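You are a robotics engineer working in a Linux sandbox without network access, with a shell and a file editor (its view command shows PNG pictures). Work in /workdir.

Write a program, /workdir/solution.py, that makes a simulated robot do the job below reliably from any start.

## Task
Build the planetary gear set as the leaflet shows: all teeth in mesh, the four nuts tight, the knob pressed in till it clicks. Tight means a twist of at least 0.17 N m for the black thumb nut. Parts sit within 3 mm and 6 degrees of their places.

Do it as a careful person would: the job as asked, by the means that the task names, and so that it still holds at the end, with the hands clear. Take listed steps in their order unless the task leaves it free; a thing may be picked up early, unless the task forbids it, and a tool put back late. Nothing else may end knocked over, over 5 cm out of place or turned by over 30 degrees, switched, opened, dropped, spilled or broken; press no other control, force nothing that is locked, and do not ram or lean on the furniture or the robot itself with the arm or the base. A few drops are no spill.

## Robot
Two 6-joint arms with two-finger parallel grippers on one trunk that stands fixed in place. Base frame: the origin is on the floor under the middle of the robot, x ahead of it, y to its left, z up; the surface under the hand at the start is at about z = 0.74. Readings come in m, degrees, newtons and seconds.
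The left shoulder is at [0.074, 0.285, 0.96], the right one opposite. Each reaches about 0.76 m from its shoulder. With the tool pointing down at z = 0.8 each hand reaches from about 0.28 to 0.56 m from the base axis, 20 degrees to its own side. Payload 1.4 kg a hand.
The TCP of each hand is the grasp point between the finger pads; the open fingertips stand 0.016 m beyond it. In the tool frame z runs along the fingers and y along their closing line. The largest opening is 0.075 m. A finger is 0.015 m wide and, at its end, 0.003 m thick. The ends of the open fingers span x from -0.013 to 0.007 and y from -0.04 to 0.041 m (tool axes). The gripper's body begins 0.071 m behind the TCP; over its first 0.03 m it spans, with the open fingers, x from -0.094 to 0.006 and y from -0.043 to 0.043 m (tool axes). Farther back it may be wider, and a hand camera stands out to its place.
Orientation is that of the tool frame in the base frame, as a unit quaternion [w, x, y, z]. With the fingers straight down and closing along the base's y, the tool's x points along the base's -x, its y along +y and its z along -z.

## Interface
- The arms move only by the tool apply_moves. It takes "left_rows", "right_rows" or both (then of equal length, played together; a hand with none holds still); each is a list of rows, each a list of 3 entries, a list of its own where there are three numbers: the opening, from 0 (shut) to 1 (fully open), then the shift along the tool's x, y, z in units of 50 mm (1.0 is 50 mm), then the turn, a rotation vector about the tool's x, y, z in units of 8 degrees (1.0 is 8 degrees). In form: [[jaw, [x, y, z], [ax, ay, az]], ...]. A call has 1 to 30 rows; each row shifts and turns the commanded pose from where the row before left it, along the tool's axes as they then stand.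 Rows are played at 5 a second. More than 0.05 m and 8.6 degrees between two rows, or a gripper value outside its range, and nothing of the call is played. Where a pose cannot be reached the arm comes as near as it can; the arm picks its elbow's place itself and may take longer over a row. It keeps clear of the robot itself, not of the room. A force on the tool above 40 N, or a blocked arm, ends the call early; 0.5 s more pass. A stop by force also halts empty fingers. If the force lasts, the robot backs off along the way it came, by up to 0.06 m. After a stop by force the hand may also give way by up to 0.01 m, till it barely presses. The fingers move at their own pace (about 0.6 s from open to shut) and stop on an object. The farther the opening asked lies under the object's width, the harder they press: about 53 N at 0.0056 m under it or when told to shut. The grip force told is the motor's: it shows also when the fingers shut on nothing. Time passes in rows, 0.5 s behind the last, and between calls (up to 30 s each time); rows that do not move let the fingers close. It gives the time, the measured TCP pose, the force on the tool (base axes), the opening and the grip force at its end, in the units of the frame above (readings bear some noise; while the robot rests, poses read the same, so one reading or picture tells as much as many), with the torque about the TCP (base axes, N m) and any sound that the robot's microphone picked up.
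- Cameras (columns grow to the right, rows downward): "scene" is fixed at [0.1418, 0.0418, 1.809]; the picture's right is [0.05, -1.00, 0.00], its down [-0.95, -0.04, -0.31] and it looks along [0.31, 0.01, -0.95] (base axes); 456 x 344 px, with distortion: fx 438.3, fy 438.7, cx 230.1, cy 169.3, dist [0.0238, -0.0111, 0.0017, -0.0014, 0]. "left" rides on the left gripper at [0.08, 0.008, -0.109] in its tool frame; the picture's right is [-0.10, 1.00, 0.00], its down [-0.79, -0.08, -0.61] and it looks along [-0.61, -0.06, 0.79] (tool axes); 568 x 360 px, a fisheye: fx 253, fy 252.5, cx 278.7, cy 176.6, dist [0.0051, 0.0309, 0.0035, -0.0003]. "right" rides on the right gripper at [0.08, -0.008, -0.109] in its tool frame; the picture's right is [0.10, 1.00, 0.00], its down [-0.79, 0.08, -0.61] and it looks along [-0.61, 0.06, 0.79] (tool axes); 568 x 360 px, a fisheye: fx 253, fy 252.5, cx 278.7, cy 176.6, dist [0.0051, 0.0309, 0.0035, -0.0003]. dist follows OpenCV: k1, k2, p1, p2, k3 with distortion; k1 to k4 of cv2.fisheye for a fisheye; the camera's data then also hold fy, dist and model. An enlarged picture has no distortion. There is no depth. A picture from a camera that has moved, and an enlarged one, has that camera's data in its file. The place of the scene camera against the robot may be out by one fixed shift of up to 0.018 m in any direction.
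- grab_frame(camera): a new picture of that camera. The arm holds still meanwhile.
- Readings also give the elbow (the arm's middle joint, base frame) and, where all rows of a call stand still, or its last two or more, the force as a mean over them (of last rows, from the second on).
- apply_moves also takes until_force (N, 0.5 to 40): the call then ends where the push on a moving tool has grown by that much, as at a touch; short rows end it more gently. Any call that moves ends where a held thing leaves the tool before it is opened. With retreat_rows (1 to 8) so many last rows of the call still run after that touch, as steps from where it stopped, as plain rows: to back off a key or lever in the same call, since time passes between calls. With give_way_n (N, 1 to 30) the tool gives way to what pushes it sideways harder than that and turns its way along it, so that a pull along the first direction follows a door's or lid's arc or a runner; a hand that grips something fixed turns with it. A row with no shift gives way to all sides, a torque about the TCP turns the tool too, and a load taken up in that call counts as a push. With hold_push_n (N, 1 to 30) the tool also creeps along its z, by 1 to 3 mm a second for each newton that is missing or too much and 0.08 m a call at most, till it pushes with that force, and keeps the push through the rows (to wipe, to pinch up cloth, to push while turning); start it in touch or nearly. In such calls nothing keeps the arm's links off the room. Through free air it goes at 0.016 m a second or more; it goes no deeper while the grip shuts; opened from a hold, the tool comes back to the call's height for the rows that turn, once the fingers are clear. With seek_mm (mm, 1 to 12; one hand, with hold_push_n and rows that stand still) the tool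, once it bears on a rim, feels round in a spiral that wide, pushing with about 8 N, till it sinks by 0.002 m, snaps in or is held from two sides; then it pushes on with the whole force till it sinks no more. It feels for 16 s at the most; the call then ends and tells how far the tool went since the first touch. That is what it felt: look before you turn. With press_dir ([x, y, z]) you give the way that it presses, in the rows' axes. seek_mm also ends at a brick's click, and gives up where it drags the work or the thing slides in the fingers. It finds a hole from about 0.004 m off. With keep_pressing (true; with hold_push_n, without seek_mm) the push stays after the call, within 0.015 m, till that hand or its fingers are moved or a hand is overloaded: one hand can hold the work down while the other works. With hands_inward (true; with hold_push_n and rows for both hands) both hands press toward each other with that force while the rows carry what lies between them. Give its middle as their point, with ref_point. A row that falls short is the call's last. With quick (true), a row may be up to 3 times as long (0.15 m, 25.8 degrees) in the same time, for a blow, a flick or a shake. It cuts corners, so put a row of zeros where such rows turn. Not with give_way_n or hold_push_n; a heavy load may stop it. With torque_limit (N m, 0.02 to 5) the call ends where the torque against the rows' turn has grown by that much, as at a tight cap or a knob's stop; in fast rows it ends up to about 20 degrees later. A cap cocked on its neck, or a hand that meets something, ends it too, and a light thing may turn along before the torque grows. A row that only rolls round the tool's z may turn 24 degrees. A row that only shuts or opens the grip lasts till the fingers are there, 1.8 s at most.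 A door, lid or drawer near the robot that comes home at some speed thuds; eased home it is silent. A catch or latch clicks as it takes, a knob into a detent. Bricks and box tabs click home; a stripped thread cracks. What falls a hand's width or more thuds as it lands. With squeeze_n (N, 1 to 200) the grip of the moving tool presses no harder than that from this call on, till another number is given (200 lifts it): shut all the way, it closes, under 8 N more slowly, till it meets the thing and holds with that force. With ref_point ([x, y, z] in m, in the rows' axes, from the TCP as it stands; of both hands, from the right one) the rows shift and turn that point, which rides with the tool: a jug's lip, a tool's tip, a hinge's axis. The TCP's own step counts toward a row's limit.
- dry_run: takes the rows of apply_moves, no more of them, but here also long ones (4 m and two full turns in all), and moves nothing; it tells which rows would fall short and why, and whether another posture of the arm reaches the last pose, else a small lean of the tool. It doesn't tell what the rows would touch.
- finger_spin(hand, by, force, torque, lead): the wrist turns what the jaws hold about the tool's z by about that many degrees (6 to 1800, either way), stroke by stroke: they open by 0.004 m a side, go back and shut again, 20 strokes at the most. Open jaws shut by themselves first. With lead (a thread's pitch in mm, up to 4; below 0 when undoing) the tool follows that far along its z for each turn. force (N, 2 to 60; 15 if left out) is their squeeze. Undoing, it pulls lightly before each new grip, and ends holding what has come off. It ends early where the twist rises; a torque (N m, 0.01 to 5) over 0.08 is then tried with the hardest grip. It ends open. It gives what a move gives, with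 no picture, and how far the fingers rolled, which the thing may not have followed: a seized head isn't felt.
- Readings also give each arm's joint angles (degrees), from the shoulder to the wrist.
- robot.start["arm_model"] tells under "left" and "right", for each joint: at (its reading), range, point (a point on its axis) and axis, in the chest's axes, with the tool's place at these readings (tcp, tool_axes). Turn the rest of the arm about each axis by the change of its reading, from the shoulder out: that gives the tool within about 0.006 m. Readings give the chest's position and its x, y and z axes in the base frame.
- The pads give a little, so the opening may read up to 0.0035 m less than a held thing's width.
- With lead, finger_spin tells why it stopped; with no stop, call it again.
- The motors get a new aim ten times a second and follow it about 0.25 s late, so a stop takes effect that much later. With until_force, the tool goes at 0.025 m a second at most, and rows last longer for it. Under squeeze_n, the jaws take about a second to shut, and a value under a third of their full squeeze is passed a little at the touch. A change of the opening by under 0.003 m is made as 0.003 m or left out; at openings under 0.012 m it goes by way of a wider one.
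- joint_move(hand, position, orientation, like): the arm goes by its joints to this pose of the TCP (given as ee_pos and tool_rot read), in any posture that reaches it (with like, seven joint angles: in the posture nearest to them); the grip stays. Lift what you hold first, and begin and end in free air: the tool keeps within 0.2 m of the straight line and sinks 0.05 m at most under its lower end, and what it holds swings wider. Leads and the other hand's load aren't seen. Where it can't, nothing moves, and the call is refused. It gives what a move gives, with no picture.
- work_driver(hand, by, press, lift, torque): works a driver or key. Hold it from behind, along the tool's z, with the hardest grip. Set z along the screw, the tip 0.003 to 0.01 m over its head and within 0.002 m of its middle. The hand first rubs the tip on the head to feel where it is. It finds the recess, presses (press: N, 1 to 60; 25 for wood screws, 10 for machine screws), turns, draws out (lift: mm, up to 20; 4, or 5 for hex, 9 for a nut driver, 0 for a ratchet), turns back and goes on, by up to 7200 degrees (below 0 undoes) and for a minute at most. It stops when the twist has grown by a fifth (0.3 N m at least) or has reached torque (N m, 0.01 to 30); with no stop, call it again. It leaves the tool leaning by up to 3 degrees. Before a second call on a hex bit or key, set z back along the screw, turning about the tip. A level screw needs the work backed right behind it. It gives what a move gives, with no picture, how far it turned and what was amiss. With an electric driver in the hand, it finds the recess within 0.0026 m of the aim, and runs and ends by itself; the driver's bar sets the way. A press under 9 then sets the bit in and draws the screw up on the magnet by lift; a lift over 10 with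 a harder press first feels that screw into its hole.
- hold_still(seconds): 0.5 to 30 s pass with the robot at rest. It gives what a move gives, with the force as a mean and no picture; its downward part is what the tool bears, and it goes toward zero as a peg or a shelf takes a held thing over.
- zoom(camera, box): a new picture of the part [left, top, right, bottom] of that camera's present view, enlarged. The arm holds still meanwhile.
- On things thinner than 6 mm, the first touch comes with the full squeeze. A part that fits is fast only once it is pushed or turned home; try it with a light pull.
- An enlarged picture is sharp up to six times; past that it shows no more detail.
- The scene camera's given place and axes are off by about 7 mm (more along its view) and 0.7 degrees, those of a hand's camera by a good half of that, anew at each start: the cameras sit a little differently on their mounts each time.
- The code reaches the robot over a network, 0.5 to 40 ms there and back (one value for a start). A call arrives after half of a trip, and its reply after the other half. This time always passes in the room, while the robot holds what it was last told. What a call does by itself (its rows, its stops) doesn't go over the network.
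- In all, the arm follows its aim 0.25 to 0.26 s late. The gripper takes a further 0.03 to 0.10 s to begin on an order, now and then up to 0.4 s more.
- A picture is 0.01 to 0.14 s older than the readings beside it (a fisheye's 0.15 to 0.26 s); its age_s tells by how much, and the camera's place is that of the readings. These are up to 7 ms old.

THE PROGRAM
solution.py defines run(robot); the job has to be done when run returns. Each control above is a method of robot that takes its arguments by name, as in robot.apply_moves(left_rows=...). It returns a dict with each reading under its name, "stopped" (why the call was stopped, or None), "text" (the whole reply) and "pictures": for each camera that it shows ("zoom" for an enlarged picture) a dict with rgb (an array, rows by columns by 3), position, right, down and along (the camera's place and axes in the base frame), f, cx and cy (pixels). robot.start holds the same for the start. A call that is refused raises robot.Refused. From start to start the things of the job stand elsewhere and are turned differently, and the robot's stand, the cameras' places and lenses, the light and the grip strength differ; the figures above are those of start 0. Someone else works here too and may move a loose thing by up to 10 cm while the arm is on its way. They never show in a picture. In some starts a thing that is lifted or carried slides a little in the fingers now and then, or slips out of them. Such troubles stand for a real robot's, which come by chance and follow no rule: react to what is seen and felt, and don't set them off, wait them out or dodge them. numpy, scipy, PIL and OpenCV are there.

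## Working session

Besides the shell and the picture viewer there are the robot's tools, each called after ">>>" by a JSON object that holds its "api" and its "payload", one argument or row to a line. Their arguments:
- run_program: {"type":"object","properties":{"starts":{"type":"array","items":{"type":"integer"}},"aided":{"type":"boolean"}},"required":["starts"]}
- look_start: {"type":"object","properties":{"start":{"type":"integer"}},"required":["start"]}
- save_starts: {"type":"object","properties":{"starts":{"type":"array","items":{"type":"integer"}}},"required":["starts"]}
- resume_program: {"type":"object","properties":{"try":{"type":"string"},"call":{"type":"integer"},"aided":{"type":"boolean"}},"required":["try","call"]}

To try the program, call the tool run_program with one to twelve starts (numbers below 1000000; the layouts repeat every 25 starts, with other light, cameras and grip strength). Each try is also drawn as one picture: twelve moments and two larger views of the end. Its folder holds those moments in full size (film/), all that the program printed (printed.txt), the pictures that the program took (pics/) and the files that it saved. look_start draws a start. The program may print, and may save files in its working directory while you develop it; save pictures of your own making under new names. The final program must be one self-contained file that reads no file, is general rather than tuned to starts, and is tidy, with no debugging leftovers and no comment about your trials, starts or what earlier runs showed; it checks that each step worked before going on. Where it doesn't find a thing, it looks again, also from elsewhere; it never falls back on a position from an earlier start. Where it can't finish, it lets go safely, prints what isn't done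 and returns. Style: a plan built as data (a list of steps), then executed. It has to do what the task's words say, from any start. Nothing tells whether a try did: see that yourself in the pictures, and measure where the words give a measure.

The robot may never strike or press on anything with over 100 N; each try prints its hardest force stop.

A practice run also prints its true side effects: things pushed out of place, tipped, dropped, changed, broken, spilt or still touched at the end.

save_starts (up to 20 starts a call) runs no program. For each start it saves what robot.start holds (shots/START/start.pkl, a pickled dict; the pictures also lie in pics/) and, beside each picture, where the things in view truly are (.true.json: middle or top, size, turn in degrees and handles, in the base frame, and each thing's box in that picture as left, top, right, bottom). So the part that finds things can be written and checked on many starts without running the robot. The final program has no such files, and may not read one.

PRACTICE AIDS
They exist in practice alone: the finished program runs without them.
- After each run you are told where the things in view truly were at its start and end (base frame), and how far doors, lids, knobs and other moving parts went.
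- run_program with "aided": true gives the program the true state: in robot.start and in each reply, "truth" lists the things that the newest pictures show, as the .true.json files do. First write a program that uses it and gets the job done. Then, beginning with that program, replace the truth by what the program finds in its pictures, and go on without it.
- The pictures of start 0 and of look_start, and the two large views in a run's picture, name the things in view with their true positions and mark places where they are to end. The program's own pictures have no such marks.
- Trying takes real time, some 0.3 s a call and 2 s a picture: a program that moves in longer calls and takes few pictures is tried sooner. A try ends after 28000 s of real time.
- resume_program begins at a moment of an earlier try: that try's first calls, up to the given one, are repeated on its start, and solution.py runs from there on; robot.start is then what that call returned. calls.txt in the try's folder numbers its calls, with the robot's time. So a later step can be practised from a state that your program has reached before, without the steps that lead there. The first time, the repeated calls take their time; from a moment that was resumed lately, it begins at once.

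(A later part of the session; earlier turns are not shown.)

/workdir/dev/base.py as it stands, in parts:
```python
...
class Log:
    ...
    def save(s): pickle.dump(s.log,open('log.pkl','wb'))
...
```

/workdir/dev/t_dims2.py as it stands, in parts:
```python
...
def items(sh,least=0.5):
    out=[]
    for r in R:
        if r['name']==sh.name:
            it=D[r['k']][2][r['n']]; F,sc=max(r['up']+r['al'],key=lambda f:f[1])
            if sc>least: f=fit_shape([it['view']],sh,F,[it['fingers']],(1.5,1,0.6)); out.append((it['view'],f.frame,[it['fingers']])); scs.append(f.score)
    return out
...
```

>>> {"api": "run_program", "payload": {
  "starts": [87,88,89,90,91,92,93,94,95,96,97,98]
}}

```text
start 87: the program ran to its end; ended at 1726 s after 866 calls; force stops 0; side effects: none; picture: runs/039_start87/film.png
truly, at the start (base frame, m): gear base middle [0.54, 0.113, 0.769], turned -6.0 degrees; ring gear middle [0.548, 0.491, 0.754], turned 119.0 degrees; sun gear middle [0.403, 0.279, 0.756], turned 179.0 degrees; cross bridge middle [0.573, 0.338, 0.751], turned 143.0 degrees; brass bushing middle [0.456, -0.172, 0.759], turned -21.0 degrees; planet gear middle [0.601, -0.059, 0.756], turned 37.0 degrees; brass bushing middle [0.465, -0.046, 0.759], turned 9.0 degrees; planet gear middle [0.536, -0.126, 0.758], turned -76.0 degrees; brass bushing middle [0.543, -0.013, 0.753], turned -163.0 degrees; planet gear middle [0.555, -0.206, 0.758], turned -68.0 degrees; brass bushing middle [0.473, -0.203, 0.759], turned -45.0 degrees; planet gear middle [0.535, -0.272, 0.758], turned 0.0 degrees; black thumb nut middle [0.484, -0.314, 0.753], turned -58.0 degrees; black thumb nut middle [0.566, -0.327, 0.75], turned 112.0 degrees; black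 thumb nut middle [0.483, -0.099, 0.753], turned -166.0 degrees; black thumb nut middle [0.422, -0.23, 0.753], turned -87.0 degrees
truly, at the end (base frame, m): gear base middle [0.308, 0.011, 0.769], turned -59.0 degrees; ring gear middle [0.308, 0.012, 0.762], turned -4.0 degrees; sun gear middle [0.308, 0.012, 0.766], turned 165.0 degrees; cross bridge middle [0.308, 0.012, 0.785], turned 31.0 degrees; planet gear middle [0.299, -0.023, 0.766], turned 62.0 degrees; brass bushing middle [0.343, 0.002, 0.767], turned -25.0 degrees; planet gear middle [0.343, 0.003, 0.766], turned -178.0 degrees; brass bushing middle [0.299, -0.023, 0.767], turned -104.0 degrees; planet gear middle [0.273, 0.021, 0.766], turned -28.0 degrees; planet gear middle [0.317, 0.046, 0.766], turned 63.0 degrees; black thumb nut middle [0.317, 0.046, 0.797], turned 0.0 degrees; black thumb nut middle [0.299, -0.023, 0.797], turned 69.0 degrees; black thumb nut middle [0.273, 0.02, 0.797], turned -169.0 degrees; black thumb nut middle [0.343, 0.003, 0.797], turned -45.0 degrees; drive knob middle [0.308, 0.012, 0.796], turned 119.0 degrees; orange t-shirt middle [0.511, -0.475, 0.776], its own corners (two of the hem, then the upper outer ends) [[0.516, -0.554, 0.745], [0.507, -0.482, 0.745], [0.609, -0.425, 0.745], [0.434, -0.53, 0.745]], the middle of its top edge [0.533, -0.391, 0.749], 20% lying open
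The gear set is built.

start 88: the program ran to its end; ended at 1562 s after 800 calls; force stops 0; side effects: none; picture: runs/039_start88/film.png
truly, at the start (base frame, m): gear base middle [0.517, 0.093, 0.769], turned -91.0 degrees; ring gear middle [0.526, 0.442, 0.754], turned -90.0 degrees; sun gear middle [0.504, 0.221, 0.758], turned 174.0 degrees; cross bridge middle [0.563, 0.31, 0.751], turned -77.0 degrees; brass bushing middle [0.564, -0.272, 0.759], turned -113.0 degrees; planet gear middle [0.551, -0.067, 0.758], turned -90.0 degrees; brass bushing middle [0.451, -0.111, 0.759], turned -105.0 degrees; planet gear middle [0.551, -0.139, 0.758], turned -79.0 degrees; brass bushing middle [0.493, -0.011, 0.753], turned -145.0 degrees; planet gear middle [0.568, -0.211, 0.758], turned -179.0 degrees; brass bushing middle [0.527, -0.214, 0.759], turned -124.0 degrees; planet gear middle [0.565, -0.317, 0.758], turned -91.0 degrees; black thumb nut middle [0.462, -0.072, 0.753], turned 77.0 degrees; black thumb nut middle [0.431, -0.19, 0.753], turned 170.0 degrees; black thumb nut middle [0.488, -0.32, 0.753], turned -67.0 degrees; black thumb nut middle [0.441, -0.254, 0.753], turned -61.0 degrees
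truly, at the end (base frame, m): gear base middle [0.3, -0.004, 0.769], turned -114.0 degrees; ring gear middle [0.299, -0.004, 0.762], turned -122.0 degrees; sun gear middle [0.299, -0.004, 0.766], turned 122.0 degrees; cross bridge middle [0.299, -0.003, 0.785], turned -114.0 degrees; planet gear middle [0.333, 0.009, 0.766], turned -35.0 degrees; planet gear middle [0.286, 0.029, 0.766], turned -34.0 degrees; brass bushing middle [0.287, 0.029, 0.767], turned -94.0 degrees; planet gear middle [0.313, -0.038, 0.766], turned -95.0 degrees; planet gear middle [0.266, -0.017, 0.766], turned -124.0 degrees; black thumb nut middle [0.266, -0.017, 0.797], turned 111.0 degrees; black thumb nut middle [0.333, 0.009, 0.797], turned -144.0 degrees; black thumb nut middle [0.313, -0.037, 0.797], turned -36.0 degrees; black thumb nut middle [0.287, 0.03, 0.797], turned -7.0 degrees; drive knob middle [0.299, -0.004, 0.796], turned 142.0 degrees; ring gear board middle [0.495, 0.37, 0.748], turned -90.0 degrees; orange t-shirt middle [0.511, -0.472, 0.776], its own corners (two of the hem, then the upper outer ends) [[0.515, -0.551, 0.745], [0.507, -0.479, 0.745], [0.609, -0.423, 0.745], [0.434, -0.527, 0.745]], the middle of its top edge [0.533, -0.388, 0.749], 21% lying open
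The gear set is built.

start 89: the program ran to its end; ended at 1723 s after 860 calls; force stops 0; side effects: none; picture: runs/039_start89/film.png
truly, at the start (base frame, m): gear base middle [0.496, 0.119, 0.769], turned -93.0 degrees; ring gear middle [0.486, 0.486, 0.754], turned 11.0 degrees; sun gear middle [0.426, 0.258, 0.758], turned 111.0 degrees; cross bridge middle [0.557, 0.314, 0.751], turned -165.0 degrees; brass bushing middle [0.507, -0.173, 0.759], turned -20.0 degrees; planet gear middle [0.576, -0.05, 0.758], turned -179.0 degrees; brass bushing middle [0.408, -0.011, 0.753], turned 148.0 degrees; planet gear middle [0.555, -0.134, 0.758], turned -79.0 degrees; brass bushing middle [0.537, -0.021, 0.759], turned 3.0 degrees; planet gear middle [0.555, -0.206, 0.758], turned -68.0 degrees; brass bushing middle [0.436, -0.176, 0.759], turned -40.0 degrees; planet gear middle [0.515, -0.311, 0.758], turned -72.0 degrees; black thumb nut middle [0.525, -0.058, 0.753], turned -100.0 degrees; black thumb nut middle [0.44, -0.101, 0.753], turned -163.0 degrees; black thumb nut middle [0.421, -0.237, 0.753], turned -106.0 degrees; black thumb nut middle [0.433, -0.278, 0.753], turned -90.0 degrees
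truly, at the end (base frame, m): gear base middle [0.299, 0.011, 0.769], turned -145.0 degrees; ring gear middle [0.299, 0.011, 0.762], turned -69.0 degrees; sun gear middle [0.299, 0.011, 0.766], turned 104.0 degrees; cross bridge middle [0.299, 0.012, 0.785], turned 125.0 degrees; planet gear middle [0.292, -0.024, 0.766], turned 130.0 degrees; planet gear middle [0.306, 0.046, 0.766], turned -49.0 degrees; planet gear middle [0.264, 0.018, 0.766], turned 70.0 degrees; planet gear middle [0.334, 0.004, 0.766], turned -81.0 degrees; black thumb nut middle [0.293, -0.025, 0.797], turned -159.0 degrees; black thumb nut middle [0.264, 0.017, 0.797], turned -135.0 degrees; black thumb nut middle [0.335, 0.005, 0.797], turned -42.0 degrees; black thumb nut middle [0.305, 0.046, 0.797], turned -32.0 degrees; drive knob middle [0.299, 0.011, 0.796], turned -143.0 degrees; orange t-shirt middle [0.511, -0.472, 0.776], its own corners (two of the hem, then the upper outer ends) [[0.515, -0.551, 0.745], [0.507, -0.479, 0.745], [0.609, -0.423, 0.745], [0.434, -0.527, 0.745]], the middle of its top edge [0.533, -0.388, 0.749], 21% lying open; ring gear board middle [0.495, 0.37, 0.748], turned -90.0 degrees; laundry bin middle [0.52, -0.475, 0.782], turned 0.0 degrees
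Trying again, as the knob has left the fingers.
The gear set is built.

start 90: the program ran to its end; ended at 1869 s after 912 calls; force stops 0; side effects: none; picture: runs/039_start90/film.png
truly, at the start (base frame, m): gear base middle [0.544, 0.139, 0.769], turned -98.0 degrees; ring gear middle [0.509, 0.558, 0.754], turned -136.0 degrees; sun gear middle [0.444, 0.353, 0.757], turned 102.0 degrees; cross bridge middle [0.555, 0.346, 0.751], turned -60.0 degrees; brass bushing middle [0.514, 0.027, 0.759], turned 39.0 degrees; planet gear middle [0.585, 0.012, 0.758], turned -104.0 degrees; brass bushing middle [0.544, -0.267, 0.759], turned 97.0 degrees; planet gear middle [0.605, -0.084, 0.758], turned -79.0 degrees; brass bushing middle [0.635, -0.037, 0.759], turned -64.0 degrees; planet gear middle [0.605, -0.156, 0.758], turned -68.0 degrees; brass bushing middle [0.549, -0.187, 0.759], turned -62.0 degrees; planet gear middle [0.605, -0.228, 0.758], turned -57.0 degrees; black thumb nut middle [0.534, -0.124, 0.753], turned 173.0 degrees; black thumb nut middle [0.467, -0.279, 0.748], turned -8.0 degrees; black thumb nut middle [0.498, -0.184, 0.753], turned -159.0 degrees; black thumb nut middle [0.472, -0.137, 0.753], turned 155.0 degrees
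truly, at the end (base frame, m): gear base middle [0.284, 0.031, 0.769], turned -122.0 degrees; ring gear middle [0.283, 0.03, 0.762], turned 111.0 degrees; sun gear middle [0.283, 0.03, 0.766], turned 18.0 degrees; cross bridge middle [0.283, 0.031, 0.785], turned -122.0 degrees; planet gear middle [0.318, 0.038, 0.766], turned -37.0 degrees; planet gear middle [0.291, -0.005, 0.766], turned -98.0 degrees; planet gear middle [0.248, 0.022, 0.766], turned -128.0 degrees; planet gear middle [0.275, 0.066, 0.766], turned 23.0 degrees; black thumb nut middle [0.292, -0.004, 0.797], turned 137.0 degrees; black thumb nut middle [0.276, 0.066, 0.797], turned -19.0 degrees; black thumb nut middle [0.248, 0.023, 0.797], turned -110.0 degrees; black thumb nut middle [0.319, 0.039, 0.797], turned 164.0 degrees; drive knob middle [0.283, 0.03, 0.796], turned 56.0 degrees; orange t-shirt middle [0.561, -0.422, 0.776], its own corners (two of the hem, then the upper outer ends) [[0.565, -0.501, 0.745], [0.557, -0.429, 0.745], [0.659, -0.373, 0.745], [0.484, -0.477, 0.745]], the middle of its top edge [0.583, -0.338, 0.749], 21% lying open; laundry bin middle [0.57, -0.425, 0.782], turned 0.0 degrees; ring gear board middle [0.545, 0.42, 0.748], turned -90.0 degrees
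The gear set is built.

start 91: the program ran to its end; ended at 1787 s after 921 calls; force stops 0; side effects: none; picture: runs/039_start91/film.png
truly, at the start (base frame, m): gear base middle [0.506, 0.158, 0.769], turned -102.0 degrees; ring gear middle [0.548, 0.496, 0.754], turned 95.0 degrees; sun gear middle [0.443, 0.351, 0.758], turned 70.0 degrees; cross bridge middle [0.537, 0.345, 0.751], turned -90.0 degrees; brass bushing middle [0.499, -0.03, 0.759], turned -114.0 degrees; planet gear middle [0.561, 0.018, 0.758], turned -62.0 degrees; brass bushing middle [0.461, -0.125, 0.759], turned 39.0 degrees; planet gear middle [0.546, -0.085, 0.758], turned -79.0 degrees; brass bushing middle [0.496, -0.071, 0.759], turned 155.0 degrees; planet gear middle [0.523, -0.21, 0.758], turned 1.0 degrees; brass bushing middle [0.601, -0.255, 0.746], turned 90.0 degrees; planet gear middle [0.465, 0.029, 0.758], turned -95.0 degrees; black thumb nut middle [0.457, -0.033, 0.753], turned -90.0 degrees; black thumb nut middle [0.413, 0.037, 0.75], turned -106.0 degrees; black thumb nut middle [0.518, -0.153, 0.753], turned -150.0 degrees; black thumb nut middle [0.424, -0.228, 0.753], turned -90.0 degrees
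truly, at the end (base frame, m): gear base middle [0.299, 0.05, 0.769], turned -152.0 degrees; ring gear middle [0.299, 0.05, 0.762], turned 48.0 degrees; sun gear middle [0.299, 0.05, 0.766], turned -35.0 degrees; cross bridge middle [0.299, 0.05, 0.785], turned 117.0 degrees; planet gear middle [0.288, 0.016, 0.766], turned -107.0 degrees; planet gear middle [0.265, 0.061, 0.766], turned 15.0 degrees; planet gear middle [0.31, 0.084, 0.766], turned 75.0 degrees; planet gear middle [0.333, 0.039, 0.766], turned -46.0 degrees; black thumb nut middle [0.265, 0.061, 0.797], turned -7.0 degrees; black thumb nut middle [0.333, 0.04, 0.797], turned -94.0 degrees; black thumb nut middle [0.288, 0.016, 0.797], turned -63.0 degrees; black thumb nut middle [0.31, 0.085, 0.797], turned -79.0 degrees; drive knob middle [0.299, 0.05, 0.796], turned 112.0 degrees; ring gear board middle [0.495, 0.42, 0.748], turned -90.0 degrees; orange t-shirt middle [0.511, -0.422, 0.776], its own corners (two of the hem, then the upper outer ends) [[0.515, -0.501, 0.745], [0.507, -0.429, 0.745], [0.609, -0.373, 0.745], [0.434, -0.477, 0.745]], the middle of its top edge [0.533, -0.338, 0.749], 21% lying open; laundry bin middle [0.52, -0.425, 0.782], turned 0.0 degrees
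The gear set is built.

start 92: the program ran to its end; ended at 2362 s after 1051 calls; force stops 0; side effects: none; picture: runs/039_start92/film.png
truly, at the start (base frame, m): gear base middle [0.512, 0.099, 0.769], turned -78.0 degrees; ring gear middle [0.427, 0.482, 0.754], turned 106.0 degrees; sun gear middle [0.591, 0.456, 0.757], turned 154.0 degrees; cross bridge middle [0.537, 0.313, 0.751], turned -88.0 degrees; brass bushing middle [0.461, -0.243, 0.759], turned -107.0 degrees; planet gear middle [0.543, -0.056, 0.758], turned -50.0 degrees; brass bushing middle [0.474, -0.131, 0.759], turned -159.0 degrees; planet gear middle [0.555, -0.134, 0.758], turned -79.0 degrees; brass bushing middle [0.493, -0.097, 0.759], turned 76.0 degrees; planet gear middle [0.514, -0.229, 0.758], turned 79.0 degrees; brass bushing middle [0.532, -0.344, 0.746], turned 0.0 degrees; planet gear middle [0.595, -0.321, 0.756], turned -13.0 degrees; black thumb nut middle [0.451, -0.025, 0.753], turned 119.0 degrees; black thumb nut middle [0.433, -0.134, 0.753], turned -90.0 degrees; black thumb nut middle [0.495, -0.329, 0.748], turned 143.0 degrees; black thumb nut middle [0.567, -0.263, 0.753], turned -147.0 degrees
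truly, at the end (base frame, m): gear base middle [0.294, -0.003, 0.769], turned -53.0 degrees; ring gear middle [0.295, -0.003, 0.762], turned 31.0 degrees; sun gear middle [0.294, -0.003, 0.766], turned 54.0 degrees; cross bridge middle [0.294, -0.003, 0.785], turned -143.0 degrees; planet gear middle [0.259, 0.002, 0.766], turned 124.0 degrees; planet gear middle [0.289, -0.038, 0.766], turned -115.0 degrees; planet gear middle [0.299, 0.033, 0.766], turned 153.0 degrees; planet gear middle [0.33, -0.008, 0.766], turned 93.0 degrees; black thumb nut middle [0.259, 0.003, 0.797], turned 76.0 degrees; black thumb nut middle [0.299, 0.033, 0.797], turned -50.0 degrees; black thumb nut middle [0.289, -0.038, 0.797], turned 131.0 degrees; black thumb nut middle [0.33, -0.008, 0.797], turned -29.0 degrees; drive knob middle [0.294, -0.003, 0.796], turned 129.0 degrees; orange t-shirt middle [0.52, -0.479, 0.775], its own corners (two of the hem, then the upper outer ends) [[0.524, -0.559, 0.745], [0.517, -0.486, 0.745], [0.619, -0.43, 0.745], [0.443, -0.534, 0.745]], the middle of its top edge [0.544, -0.395, 0.749], 21% lying open; ring gear board middle [0.492, 0.386, 0.748], turned -88.0 degrees; laundry bin middle [0.53, -0.483, 0.782], turned 0.0 degrees
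Trying again, as the bushing has left the fingers.
Trying again, as the bushing is not where it was.
The gear set is built.

start 93: the program ran to its end; ended at 1690 s after 848 calls; force stops 0; side effects: none; picture: runs/039_start93/film.png
truly, at the start (base frame, m): gear base middle [0.551, 0.039, 0.769], turned 4.0 degrees; ring gear middle [0.423, 0.403, 0.754], turned 3.0 degrees; sun gear middle [0.451, 0.174, 0.758], turned -98.0 degrees; cross bridge middle [0.571, 0.249, 0.751], turned 50.0 degrees; brass bushing middle [0.518, -0.367, 0.759], turned -59.0 degrees; planet gear middle [0.555, -0.112, 0.758], turned -90.0 degrees; brass bushing middle [0.584, -0.063, 0.753], turned 138.0 degrees; planet gear middle [0.581, -0.178, 0.758], turned -119.0 degrees; brass bushing middle [0.497, -0.149, 0.759], turned 68.0 degrees; planet gear middle [0.555, -0.256, 0.758], turned -68.0 degrees; brass bushing middle [0.507, -0.096, 0.759], turned -117.0 degrees; planet gear middle [0.595, -0.347, 0.757], turned 136.0 degrees; black thumb nut middle [0.471, -0.109, 0.753], turned -163.0 degrees; black thumb nut middle [0.507, -0.318, 0.753], turned 153.0 degrees; black thumb nut middle [0.433, -0.256, 0.753], turned -90.0 degrees; black thumb nut middle [0.463, -0.332, 0.753], turned 1.0 degrees
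truly, at the end (base frame, m): gear base middle [0.305, 0.032, 0.769], turned 65.0 degrees; ring gear middle [0.305, 0.032, 0.762], turned -36.0 degrees; sun gear middle [0.305, 0.033, 0.766], turned -170.0 degrees; cross bridge middle [0.304, 0.032, 0.785], turned -26.0 degrees; planet gear middle [0.271, 0.02, 0.766], turned -164.0 degrees; brass bushing middle [0.339, 0.044, 0.767], turned 116.0 degrees; planet gear middle [0.317, -0.001, 0.766], turned -43.0 degrees; brass bushing middle [0.293, 0.066, 0.767], turned 147.0 degrees; planet gear middle [0.292, 0.066, 0.766], turned 76.0 degrees; brass bushing middle [0.271, 0.02, 0.767], turned -177.0 degrees; planet gear middle [0.338, 0.044, 0.766], turned -135.0 degrees; black thumb nut middle [0.317, -0.002, 0.797], turned -129.0 degrees; black thumb nut middle [0.339, 0.044, 0.797], turned -139.0 degrees; black thumb nut middle [0.293, 0.066, 0.797], turned -30.0 degrees; black thumb nut middle [0.271, 0.02, 0.797], turned 76.0 degrees; drive knob middle [0.305, 0.033, 0.796], turned 153.0 degrees
The gear set is built.

start 94: the program ran to its end; ended at 1975 s after 923 calls; force stops 0; side effects: none; picture: runs/039_start94/film.png
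truly, at the start (base frame, m): gear base middle [0.481, 0.01, 0.769], turned -94.0 degrees; ring gear middle [0.552, 0.418, 0.753], turned -92.0 degrees; sun gear middle [0.424, 0.185, 0.758], turned -94.0 degrees; cross bridge middle [0.508, 0.226, 0.751], turned -166.0 degrees; brass bushing middle [0.472, -0.339, 0.759], turned -125.0 degrees; planet gear middle [0.451, -0.249, 0.758], turned 77.0 degrees; brass bushing middle [0.402, -0.112, 0.753], turned 13.0 degrees; planet gear middle [0.579, -0.228, 0.758], turned 76.0 degrees; brass bushing middle [0.495, -0.134, 0.759], turned 37.0 degrees; planet gear middle [0.584, -0.312, 0.758], turned -76.0 degrees; brass bushing middle [0.459, -0.44, 0.746], turned -2.0 degrees; planet gear middle [0.595, -0.399, 0.757], turned 31.0 degrees; black thumb nut middle [0.428, -0.19, 0.753], turned 129.0 degrees; black thumb nut middle [0.509, -0.252, 0.753], turned -86.0 degrees; black thumb nut middle [0.433, -0.306, 0.753], turned -90.0 degrees; black thumb nut middle [0.51, -0.308, 0.753], turned 112.0 degrees
truly, at the end (base frame, m): gear base middle [0.307, 0.011, 0.769], turned -86.0 degrees; ring gear middle [0.307, 0.01, 0.762], turned 123.0 degrees; sun gear middle [0.306, 0.011, 0.766], turned -111.0 degrees; cross bridge middle [0.306, 0.01, 0.785], turned -177.0 degrees; planet gear middle [0.33, 0.038, 0.766], turned 134.0 degrees; brass bushing middle [0.33, 0.038, 0.767], turned 66.0 degrees; planet gear middle [0.283, -0.017, 0.766], turned 136.0 degrees; brass bushing middle [0.334, -0.013, 0.767], turned 104.0 degrees; planet gear middle [0.28, 0.034, 0.766], turned 75.0 degrees; planet gear middle [0.334, -0.013, 0.766], turned 75.0 degrees; black thumb nut middle [0.331, 0.038, 0.797], turned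 170.0 degrees; black thumb nut middle [0.283, -0.016, 0.797], turned -24.0 degrees; black thumb nut middle [0.28, 0.034, 0.797], turned -34.0 degrees; black thumb nut middle [0.334, -0.013, 0.797], turned -177.0 degrees; drive knob middle [0.306, 0.011, 0.796], turned -140.0 degrees; ring gear board middle [0.483, 0.289, 0.748], turned -94.0 degrees
The gear set is built.

start 95: the program ran to its end; ended at 1880 s after 933 calls; force stops 0; side effects: none; picture: runs/039_start95/film.png
truly, at the start (base frame, m): gear base middle [0.523, 0.09, 0.769], turned -88.0 degrees; ring gear middle [0.472, 0.508, 0.754], turned -122.0 degrees; sun gear middle [0.404, 0.225, 0.756], turned 128.0 degrees; cross bridge middle [0.55, 0.337, 0.751], turned 168.0 degrees; brass bushing middle [0.535, -0.09, 0.759], turned -119.0 degrees; planet gear middle [0.595, -0.054, 0.757], turned -3.0 degrees; brass bushing middle [0.495, -0.022, 0.759], turned 54.0 degrees; planet gear middle [0.548, -0.218, 0.758], turned 8.0 degrees; brass bushing middle [0.544, -0.174, 0.759], turned -41.0 degrees; planet gear middle [0.439, -0.226, 0.758], turned 70.0 degrees; brass bushing middle [0.448, -0.281, 0.759], turned -127.0 degrees; planet gear middle [0.533, -0.285, 0.758], turned -47.0 degrees; black thumb nut middle [0.452, -0.044, 0.753], turned -155.0 degrees; black thumb nut middle [0.467, -0.154, 0.753], turned 71.0 degrees; black thumb nut middle [0.467, -0.092, 0.753], turned -77.0 degrees; black thumb nut middle [0.421, -0.345, 0.751], turned 1.0 degrees
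truly, at the end (base frame, m): gear base middle [0.306, -0.007, 0.769], turned -40.0 degrees; ring gear middle [0.306, -0.007, 0.762], turned 164.0 degrees; sun gear middle [0.306, -0.007, 0.766], turned 37.0 degrees; cross bridge middle [0.305, -0.007, 0.785], turned 50.0 degrees; brass bushing middle [0.308, -0.043, 0.767], turned -37.0 degrees; planet gear middle [0.342, -0.004, 0.766], turned 78.0 degrees; brass bushing middle [0.269, -0.01, 0.767], turned 117.0 degrees; planet gear middle [0.309, -0.043, 0.766], turned 170.0 degrees; brass bushing middle [0.341, -0.003, 0.767], turned 31.0 degrees; planet gear middle [0.302, 0.029, 0.766], turned 108.0 degrees; planet gear middle [0.27, -0.01, 0.766], turned -41.0 degrees; black thumb nut middle [0.302, 0.029, 0.797], turned -129.0 degrees; black thumb nut middle [0.309, -0.042, 0.797], turned 104.0 degrees; black thumb nut middle [0.27, -0.01, 0.797], turned -44.0 degrees; black thumb nut middle [0.341, -0.003, 0.797], turned -151.0 degrees; drive knob middle [0.306, -0.007, 0.796], turned 130.0 degrees
Trying again, as the hand did not get to the nut.
Trying again, as the hand did not get to the nut.
The gear set is built.

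start 96: the program ran to its end; ended at 2496 s after 1118 calls; force stops 0; side effects: none; picture: runs/039_start96/film.png
truly, at the start (base frame, m): gear base middle [0.523, 0.118, 0.769], turned -92.0 degrees; ring gear middle [0.554, 0.48, 0.754], turned 173.0 degrees; sun gear middle [0.419, 0.239, 0.758], turned -52.0 degrees; cross bridge middle [0.537, 0.295, 0.751], turned -90.0 degrees; brass bushing middle [0.506, -0.317, 0.759], turned -89.0 degrees; planet gear middle [0.58, -0.01, 0.756], turned -164.0 degrees; brass bushing middle [0.46, -0.021, 0.759], turned 146.0 degrees; planet gear middle [0.495, -0.089, 0.758], turned 72.0 degrees; brass bushing middle [0.49, -0.014, 0.753], turned -145.0 degrees; planet gear middle [0.6, -0.207, 0.756], turned 38.0 degrees; brass bushing middle [0.428, -0.188, 0.759], turned -175.0 degrees; planet gear middle [0.593, -0.319, 0.756], turned -54.0 degrees; black thumb nut middle [0.563, -0.139, 0.753], turned 83.0 degrees; black thumb nut middle [0.438, -0.329, 0.75], turned -6.0 degrees; black thumb nut middle [0.535, -0.179, 0.753], turned 167.0 degrees; black thumb nut middle [0.447, -0.149, 0.753], turned -23.0 degrees
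truly, at the end (base frame, m): gear base middle [0.284, 0.003, 0.769], turned -115.0 degrees; ring gear middle [0.284, 0.004, 0.762], turned -179.0 degrees; sun gear middle [0.284, 0.004, 0.766], turned -134.0 degrees; cross bridge middle [0.284, 0.004, 0.785], turned 155.0 degrees; planet gear middle [0.272, 0.037, 0.766], turned -111.0 degrees; planet gear middle [0.317, 0.016, 0.766], turned 98.0 degrees; planet gear middle [0.296, -0.03, 0.767], turned 69.0 degrees; planet gear middle [0.25, -0.008, 0.766], turned 69.0 degrees; black thumb nut middle [0.296, -0.03, 0.797], turned -120.0 degrees; black thumb nut middle [0.271, 0.037, 0.797], turned 15.0 degrees; black thumb nut middle [0.25, -0.009, 0.797], turned -86.0 degrees; black thumb nut middle [0.318, 0.016, 0.797], turned 18.0 degrees; drive knob middle [0.284, 0.004, 0.796], turned -152.0 degrees; orange t-shirt middle [0.511, -0.474, 0.776], its own corners (two of the hem, then the upper outer ends) [[0.515, -0.554, 0.745], [0.507, -0.481, 0.745], [0.61, -0.426, 0.745], [0.434, -0.529, 0.745]], the middle of its top edge [0.535, -0.391, 0.749], 20% lying open; ring gear board middle [0.495, 0.37, 0.748], turned -90.0 degrees; laundry bin middle [0.52, -0.478, 0.782], turned -1.0 degrees
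Trying again, as the planet has left the fingers.
Trying again, as the nut has left the fingers.
Trying again, as the knob is not in its place.
The gear set is built.

start 97: the program ran to its end; ended at 1722 s after 852 calls; force stops 0; side effects: none; picture: runs/039_start97/film.png
truly, at the start (base frame, m): gear base middle [0.515, 0.119, 0.769], turned -92.0 degrees; ring gear middle [0.442, 0.446, 0.754], turned 102.0 degrees; sun gear middle [0.443, 0.263, 0.758], turned -90.0 degrees; cross bridge middle [0.578, 0.318, 0.751], turned -176.0 degrees; brass bushing middle [0.54, -0.289, 0.759], turned 60.0 degrees; planet gear middle [0.423, -0.01, 0.756], turned -164.0 degrees; brass bushing middle [0.492, -0.101, 0.759], turned 115.0 degrees; planet gear middle [0.589, -0.035, 0.758], turned -169.0 degrees; brass bushing middle [0.491, -0.292, 0.759], turned 106.0 degrees; planet gear middle [0.555, -0.206, 0.758], turned -68.0 degrees; brass bushing middle [0.456, -0.166, 0.759], turned -80.0 degrees; planet gear middle [0.584, -0.275, 0.758], turned -95.0 degrees; black thumb nut middle [0.447, -0.114, 0.753], turned -130.0 degrees; black thumb nut middle [0.52, -0.01, 0.748], turned 130.0 degrees; black thumb nut middle [0.442, -0.233, 0.753], turned 131.0 degrees; black thumb nut middle [0.421, -0.181, 0.753], turned 118.0 degrees
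truly, at the end (base frame, m): gear base middle [0.311, 0.008, 0.769], turned -149.0 degrees; ring gear middle [0.311, 0.008, 0.762], turned 28.0 degrees; sun gear middle [0.311, 0.008, 0.766], turned -80.0 degrees; cross bridge middle [0.311, 0.009, 0.785], turned -150.0 degrees; planet gear middle [0.345, 0.0, 0.766], turned -83.0 degrees; planet gear middle [0.276, 0.017, 0.766], turned -142.0 degrees; planet gear middle [0.319, 0.043, 0.766], turned -112.0 degrees; planet gear middle [0.302, -0.026, 0.766], turned -112.0 degrees; black thumb nut middle [0.276, 0.017, 0.797], turned -93.0 degrees; black thumb nut middle [0.302, -0.027, 0.797], turned -93.0 degrees; black thumb nut middle [0.319, 0.043, 0.797], turned 176.0 degrees; black thumb nut middle [0.345, -0.001, 0.797], turned 152.0 degrees; drive knob middle [0.311, 0.008, 0.796], turned 25.0 degrees; orange t-shirt middle [0.511, -0.472, 0.776], its own corners (two of the hem, then the upper outer ends) [[0.516, -0.551, 0.745], [0.507, -0.479, 0.745], [0.609, -0.422, 0.745], [0.434, -0.527, 0.745]], the middle of its top edge [0.534, -0.388, 0.749], 21% lying open; ring gear board middle [0.495, 0.37, 0.748], turned -90.0 degrees; laundry bin middle [0.52, -0.475, 0.782], turned 0.0 degrees
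The gear set is built.

start 98: the program ran to its end; ended at 1911 s after 907 calls; force stops 0; side effects: none; picture: runs/039_start98/film.png
truly, at the start (base frame, m): gear base middle [0.5, 0.05, 0.769], turned -90.0 degrees; ring gear middle [0.587, 0.457, 0.753], turned 177.0 degrees; sun gear middle [0.44, 0.188, 0.758], turned -128.0 degrees; cross bridge middle [0.555, 0.301, 0.751], turned 58.0 degrees; brass bushing middle [0.474, -0.19, 0.759], turned -102.0 degrees; planet gear middle [0.441, -0.076, 0.757], turned 75.0 degrees; brass bushing middle [0.476, -0.379, 0.759], turned 148.0 degrees; planet gear middle [0.558, -0.191, 0.758], turned -76.0 degrees; brass bushing middle [0.502, -0.098, 0.759], turned 42.0 degrees; planet gear middle [0.577, -0.251, 0.758], turned -1.0 degrees; brass bushing middle [0.441, -0.356, 0.759], turned 146.0 degrees; planet gear middle [0.54, -0.316, 0.758], turned 80.0 degrees; black thumb nut middle [0.46, -0.27, 0.753], turned 92.0 degrees; black thumb nut middle [0.598, -0.11, 0.748], turned 48.0 degrees; black thumb nut middle [0.481, -0.339, 0.753], turned 140.0 degrees; black thumb nut middle [0.592, -0.061, 0.747], turned -163.0 degrees
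truly, at the end (base frame, m): gear base middle [0.293, -0.018, 0.769], turned -49.0 degrees; ring gear middle [0.292, -0.018, 0.762], turned -173.0 degrees; sun gear middle [0.293, -0.017, 0.766], turned 176.0 degrees; cross bridge middle [0.293, -0.018, 0.785], turned -49.0 degrees; planet gear middle [0.295, 0.018, 0.766], turned 42.0 degrees; planet gear middle [0.29, -0.054, 0.766], turned 73.0 degrees; brass bushing middle [0.329, -0.021, 0.767], turned 3.0 degrees; planet gear middle [0.328, -0.02, 0.766], turned 41.0 degrees; planet gear middle [0.257, -0.016, 0.766], turned 73.0 degrees; black thumb nut middle [0.295, 0.018, 0.797], turned 140.0 degrees; black thumb nut middle [0.329, -0.02, 0.797], turned 86.0 degrees; black thumb nut middle [0.257, -0.015, 0.797], turned -151.0 degrees; black thumb nut middle [0.29, -0.054, 0.797], turned -158.0 degrees; drive knob middle [0.293, -0.017, 0.796], turned 42.0 degrees; ring gear board middle [0.511, 0.324, 0.748], turned -97.0 degrees; orange t-shirt middle [0.511, -0.524, 0.776], its own corners (two of the hem, then the upper outer ends) [[0.515, -0.603, 0.745], [0.507, -0.531, 0.745], [0.609, -0.474, 0.745], [0.434, -0.579, 0.745]], the middle of its top edge [0.533, -0.44, 0.749], 20% lying open
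The gear set is built.
```

```bash
cd /workdir; cmp solution.py runs/039_start98/solution.py && echo "solution.py is the version that ran"; grep -cE "#dev|note\(|pickle|truth" solution.py; python - <<'E'
import glob,re,numpy as np
from PIL import Image,ImageDraw
W=Image.new('RGB',(4*380,3*380))
for k,s in enumerate(range(87,99)):
    fs=sorted(glob.glob(f'runs/039_start{s}/pics/*_zoom.png'),key=lambda f:int(re.search(r'(\d+)_zoom',f).group(1)))
    im=Image.open(fs[-2]).convert('RGB').resize((380,380)); a=np.array(im,float); a=np.clip(a/np.percentile(a,99),0,1); im=Image.fromarray((255*a**0.75).astype('uint8'))
    ImageDraw.Draw(im).text((5,5),str(s),fill=(255,255,0)); W.paste(im,(k%4*380,k//4*380))
W.save('tmp/end039.png')
D={87:((308,11),-4,165,[(299,-23,62),(343,3,-178),(273,21,-28),(317,46,63)]),
88:((300,-4),-122,122,[(333,9,-35),(286,29,-34),(313,-38,-95),(266,-17,-124)]),
89:((299,11),-69,104,[(292,-24,130),(306,46,-49),(264,18,70),(334,4,-81)]),
90:((284,31),111,18,[(318,38,-37),(291,-5,-98),(248,22,-128),(275,66,23)]),
91:((299,50),48,-35,[(288,16,-107),(265,61,15),(310,84,75),(333,39,-46)]),
92:((294,-3),31,54,[(259,2,124),(289,-38,-115),(299,33,153),(330,-8,93)]),
93:((305,32),-36,-170,[(271,20,-164),(317,-1,-43),(292,66,76),(338,44,-135)]),
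94:((307,11),123,-111,[(330,38,134),(283,-17,136),(280,34,75),(334,-13,75)]),
95:((306,-7),164,37,[(342,-4,78),(309,-43,170),(302,29,108),(270,-10,-41)]),
96:((284,3),-179,-134,[(272,37,-111),(317,16,98),(296,-30,69),(250,-8,69)]),
97:((311,8),28,-80,[(345,0,-83),(276,17,-142),(319,43,-112),(302,-26,-112)]),
98:((293,-18),-173,176,[(295,18,42),(290,-54,73),(328,-20,41),(257,-16,73)])}
for s,(b,r,su,P) in D.items():
    c=np.mean([p[:2] for p in P],0); h=[np.degrees(np.arctan2(p[1]-c[1],p[0]-c[0])) for p in P]
    h0=np.degrees(np.angle(np.exp(4j*np.radians(h)).sum())/4); h=[h0+90*round((x-h0)/90) for x in h]
    print(s,'off mesh: ring',[round((p[2]-x-3*(r-x))%30-15) for p,x in zip(P,h)],'sun',[round((p[2]+su-2*x)%30-15) for p,x in zip(P,h)],'radius',[round(float(np.hypot(p[0]-b[0],p[1]-b[1])),1) for p in P])
E
```

```text
solution.py is the version that ran
0
87 off mesh: ring [0, 0, 0, 1] sun [1, 1, 1, 2] radius [35.2, 35.9, 36.4, 36.1]
88 off mesh: ring [-1, 0, -1, 0] sun [-1, 0, -1, 0] radius [35.5, 35.8, 36.4, 36.4]
89 off mesh: ring [-1, 0, -1, -2] sun [2, 3, 2, 1] radius [35.7, 35.7, 35.7, 35.7]
90 off mesh: ring [1, 0, 0, 1] sun [0, -1, -1, 0] radius [34.7, 36.7, 37.1, 36.1]
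91 off mesh: ring [-2, 0, 0, -1] sun [-1, 1, 1, 0] radius [35.7, 35.7, 35.7, 35.7]
92 off mesh: ring [0, 1, -1, -1] sun [-1, 0, -2, -2] radius [35.4, 35.4, 36.3, 36.3]
93 off mesh: ring [-1, 0, -1, -2] sun [1, 2, 1, 0] radius [36.1, 35.1, 36.4, 35.1]
94 off mesh: ring [-2, 0, -1, -1] sun [0, 2, 1, 1] radius [35.5, 36.9, 35.5, 36.1]
95 off mesh: ring [1, 3, 1, 2] sun [0, 2, 0, 1] radius [36.1, 36.1, 36.2, 36.1]
96 off mesh: ring [0, -1, 0, 0] sun [1, 0, 1, 1] radius [36.1, 35.5, 35.1, 35.7]
97 off mesh: ring [0, 1, 1, 1] sun [0, 1, 1, 1] radius [34.9, 36.1, 35.9, 35.2]
98 off mesh: ring [-1, 0, -2, 0] sun [0, 1, -1, 1] radius [36.1, 36.1, 35.1, 36.1]
```

View /workdir/tmp/end039.png

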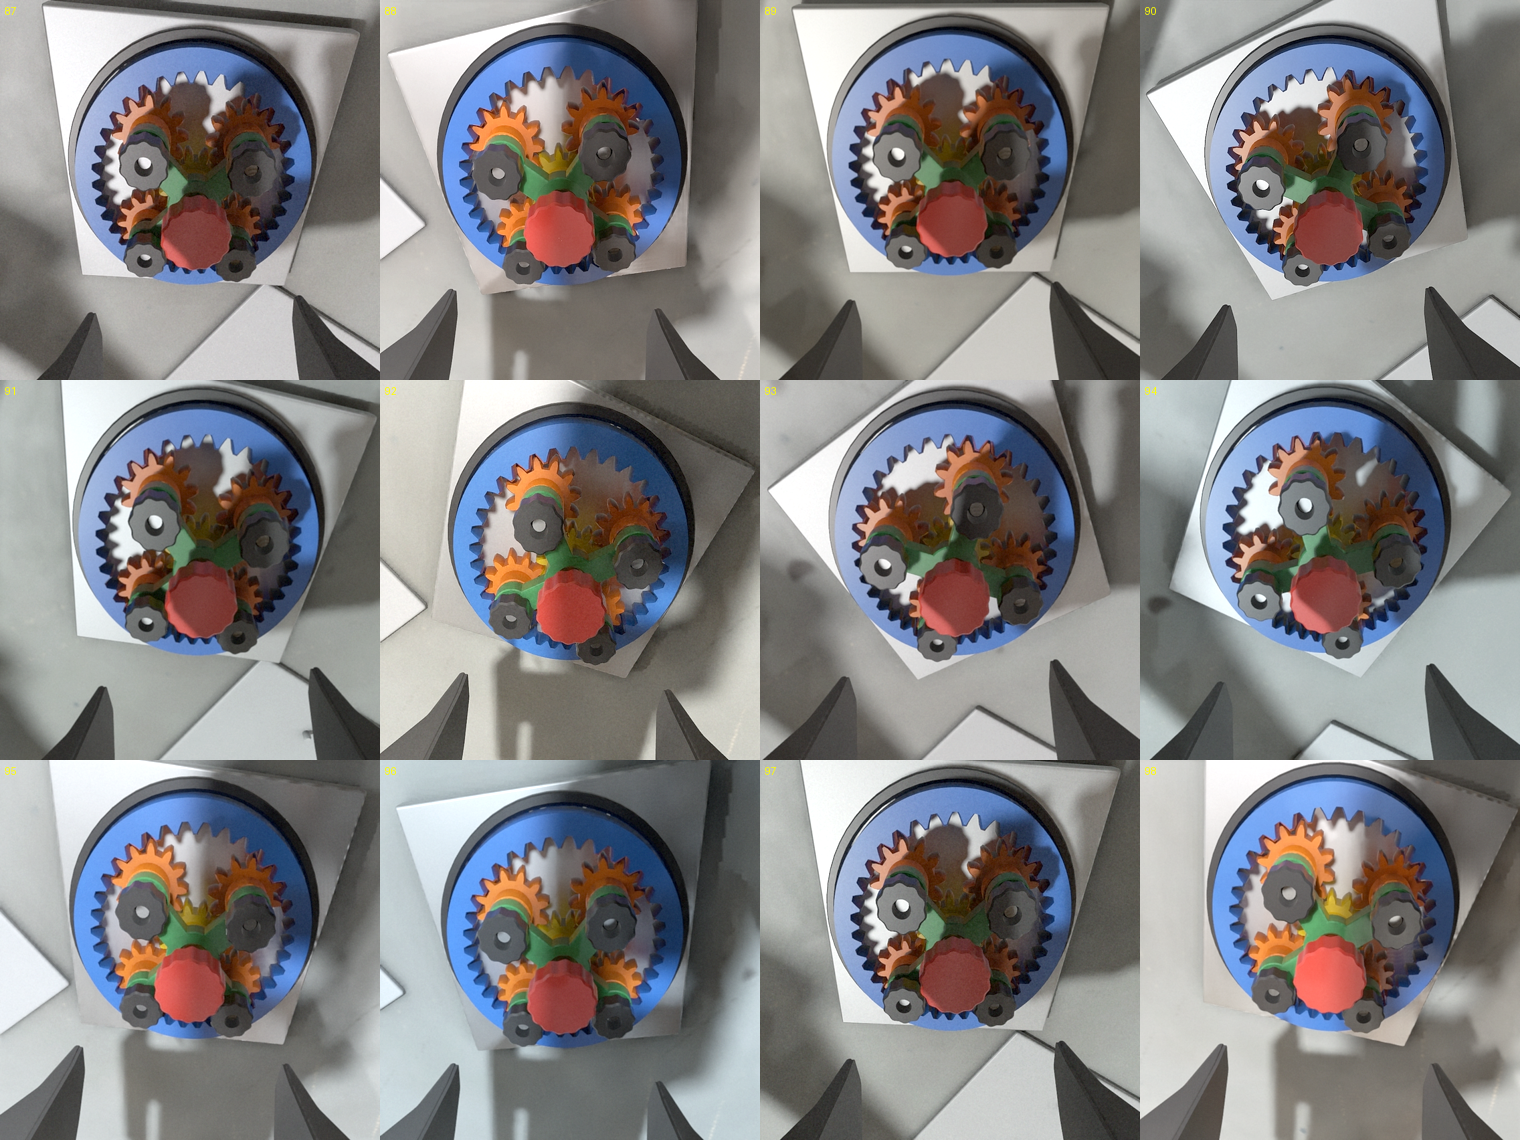

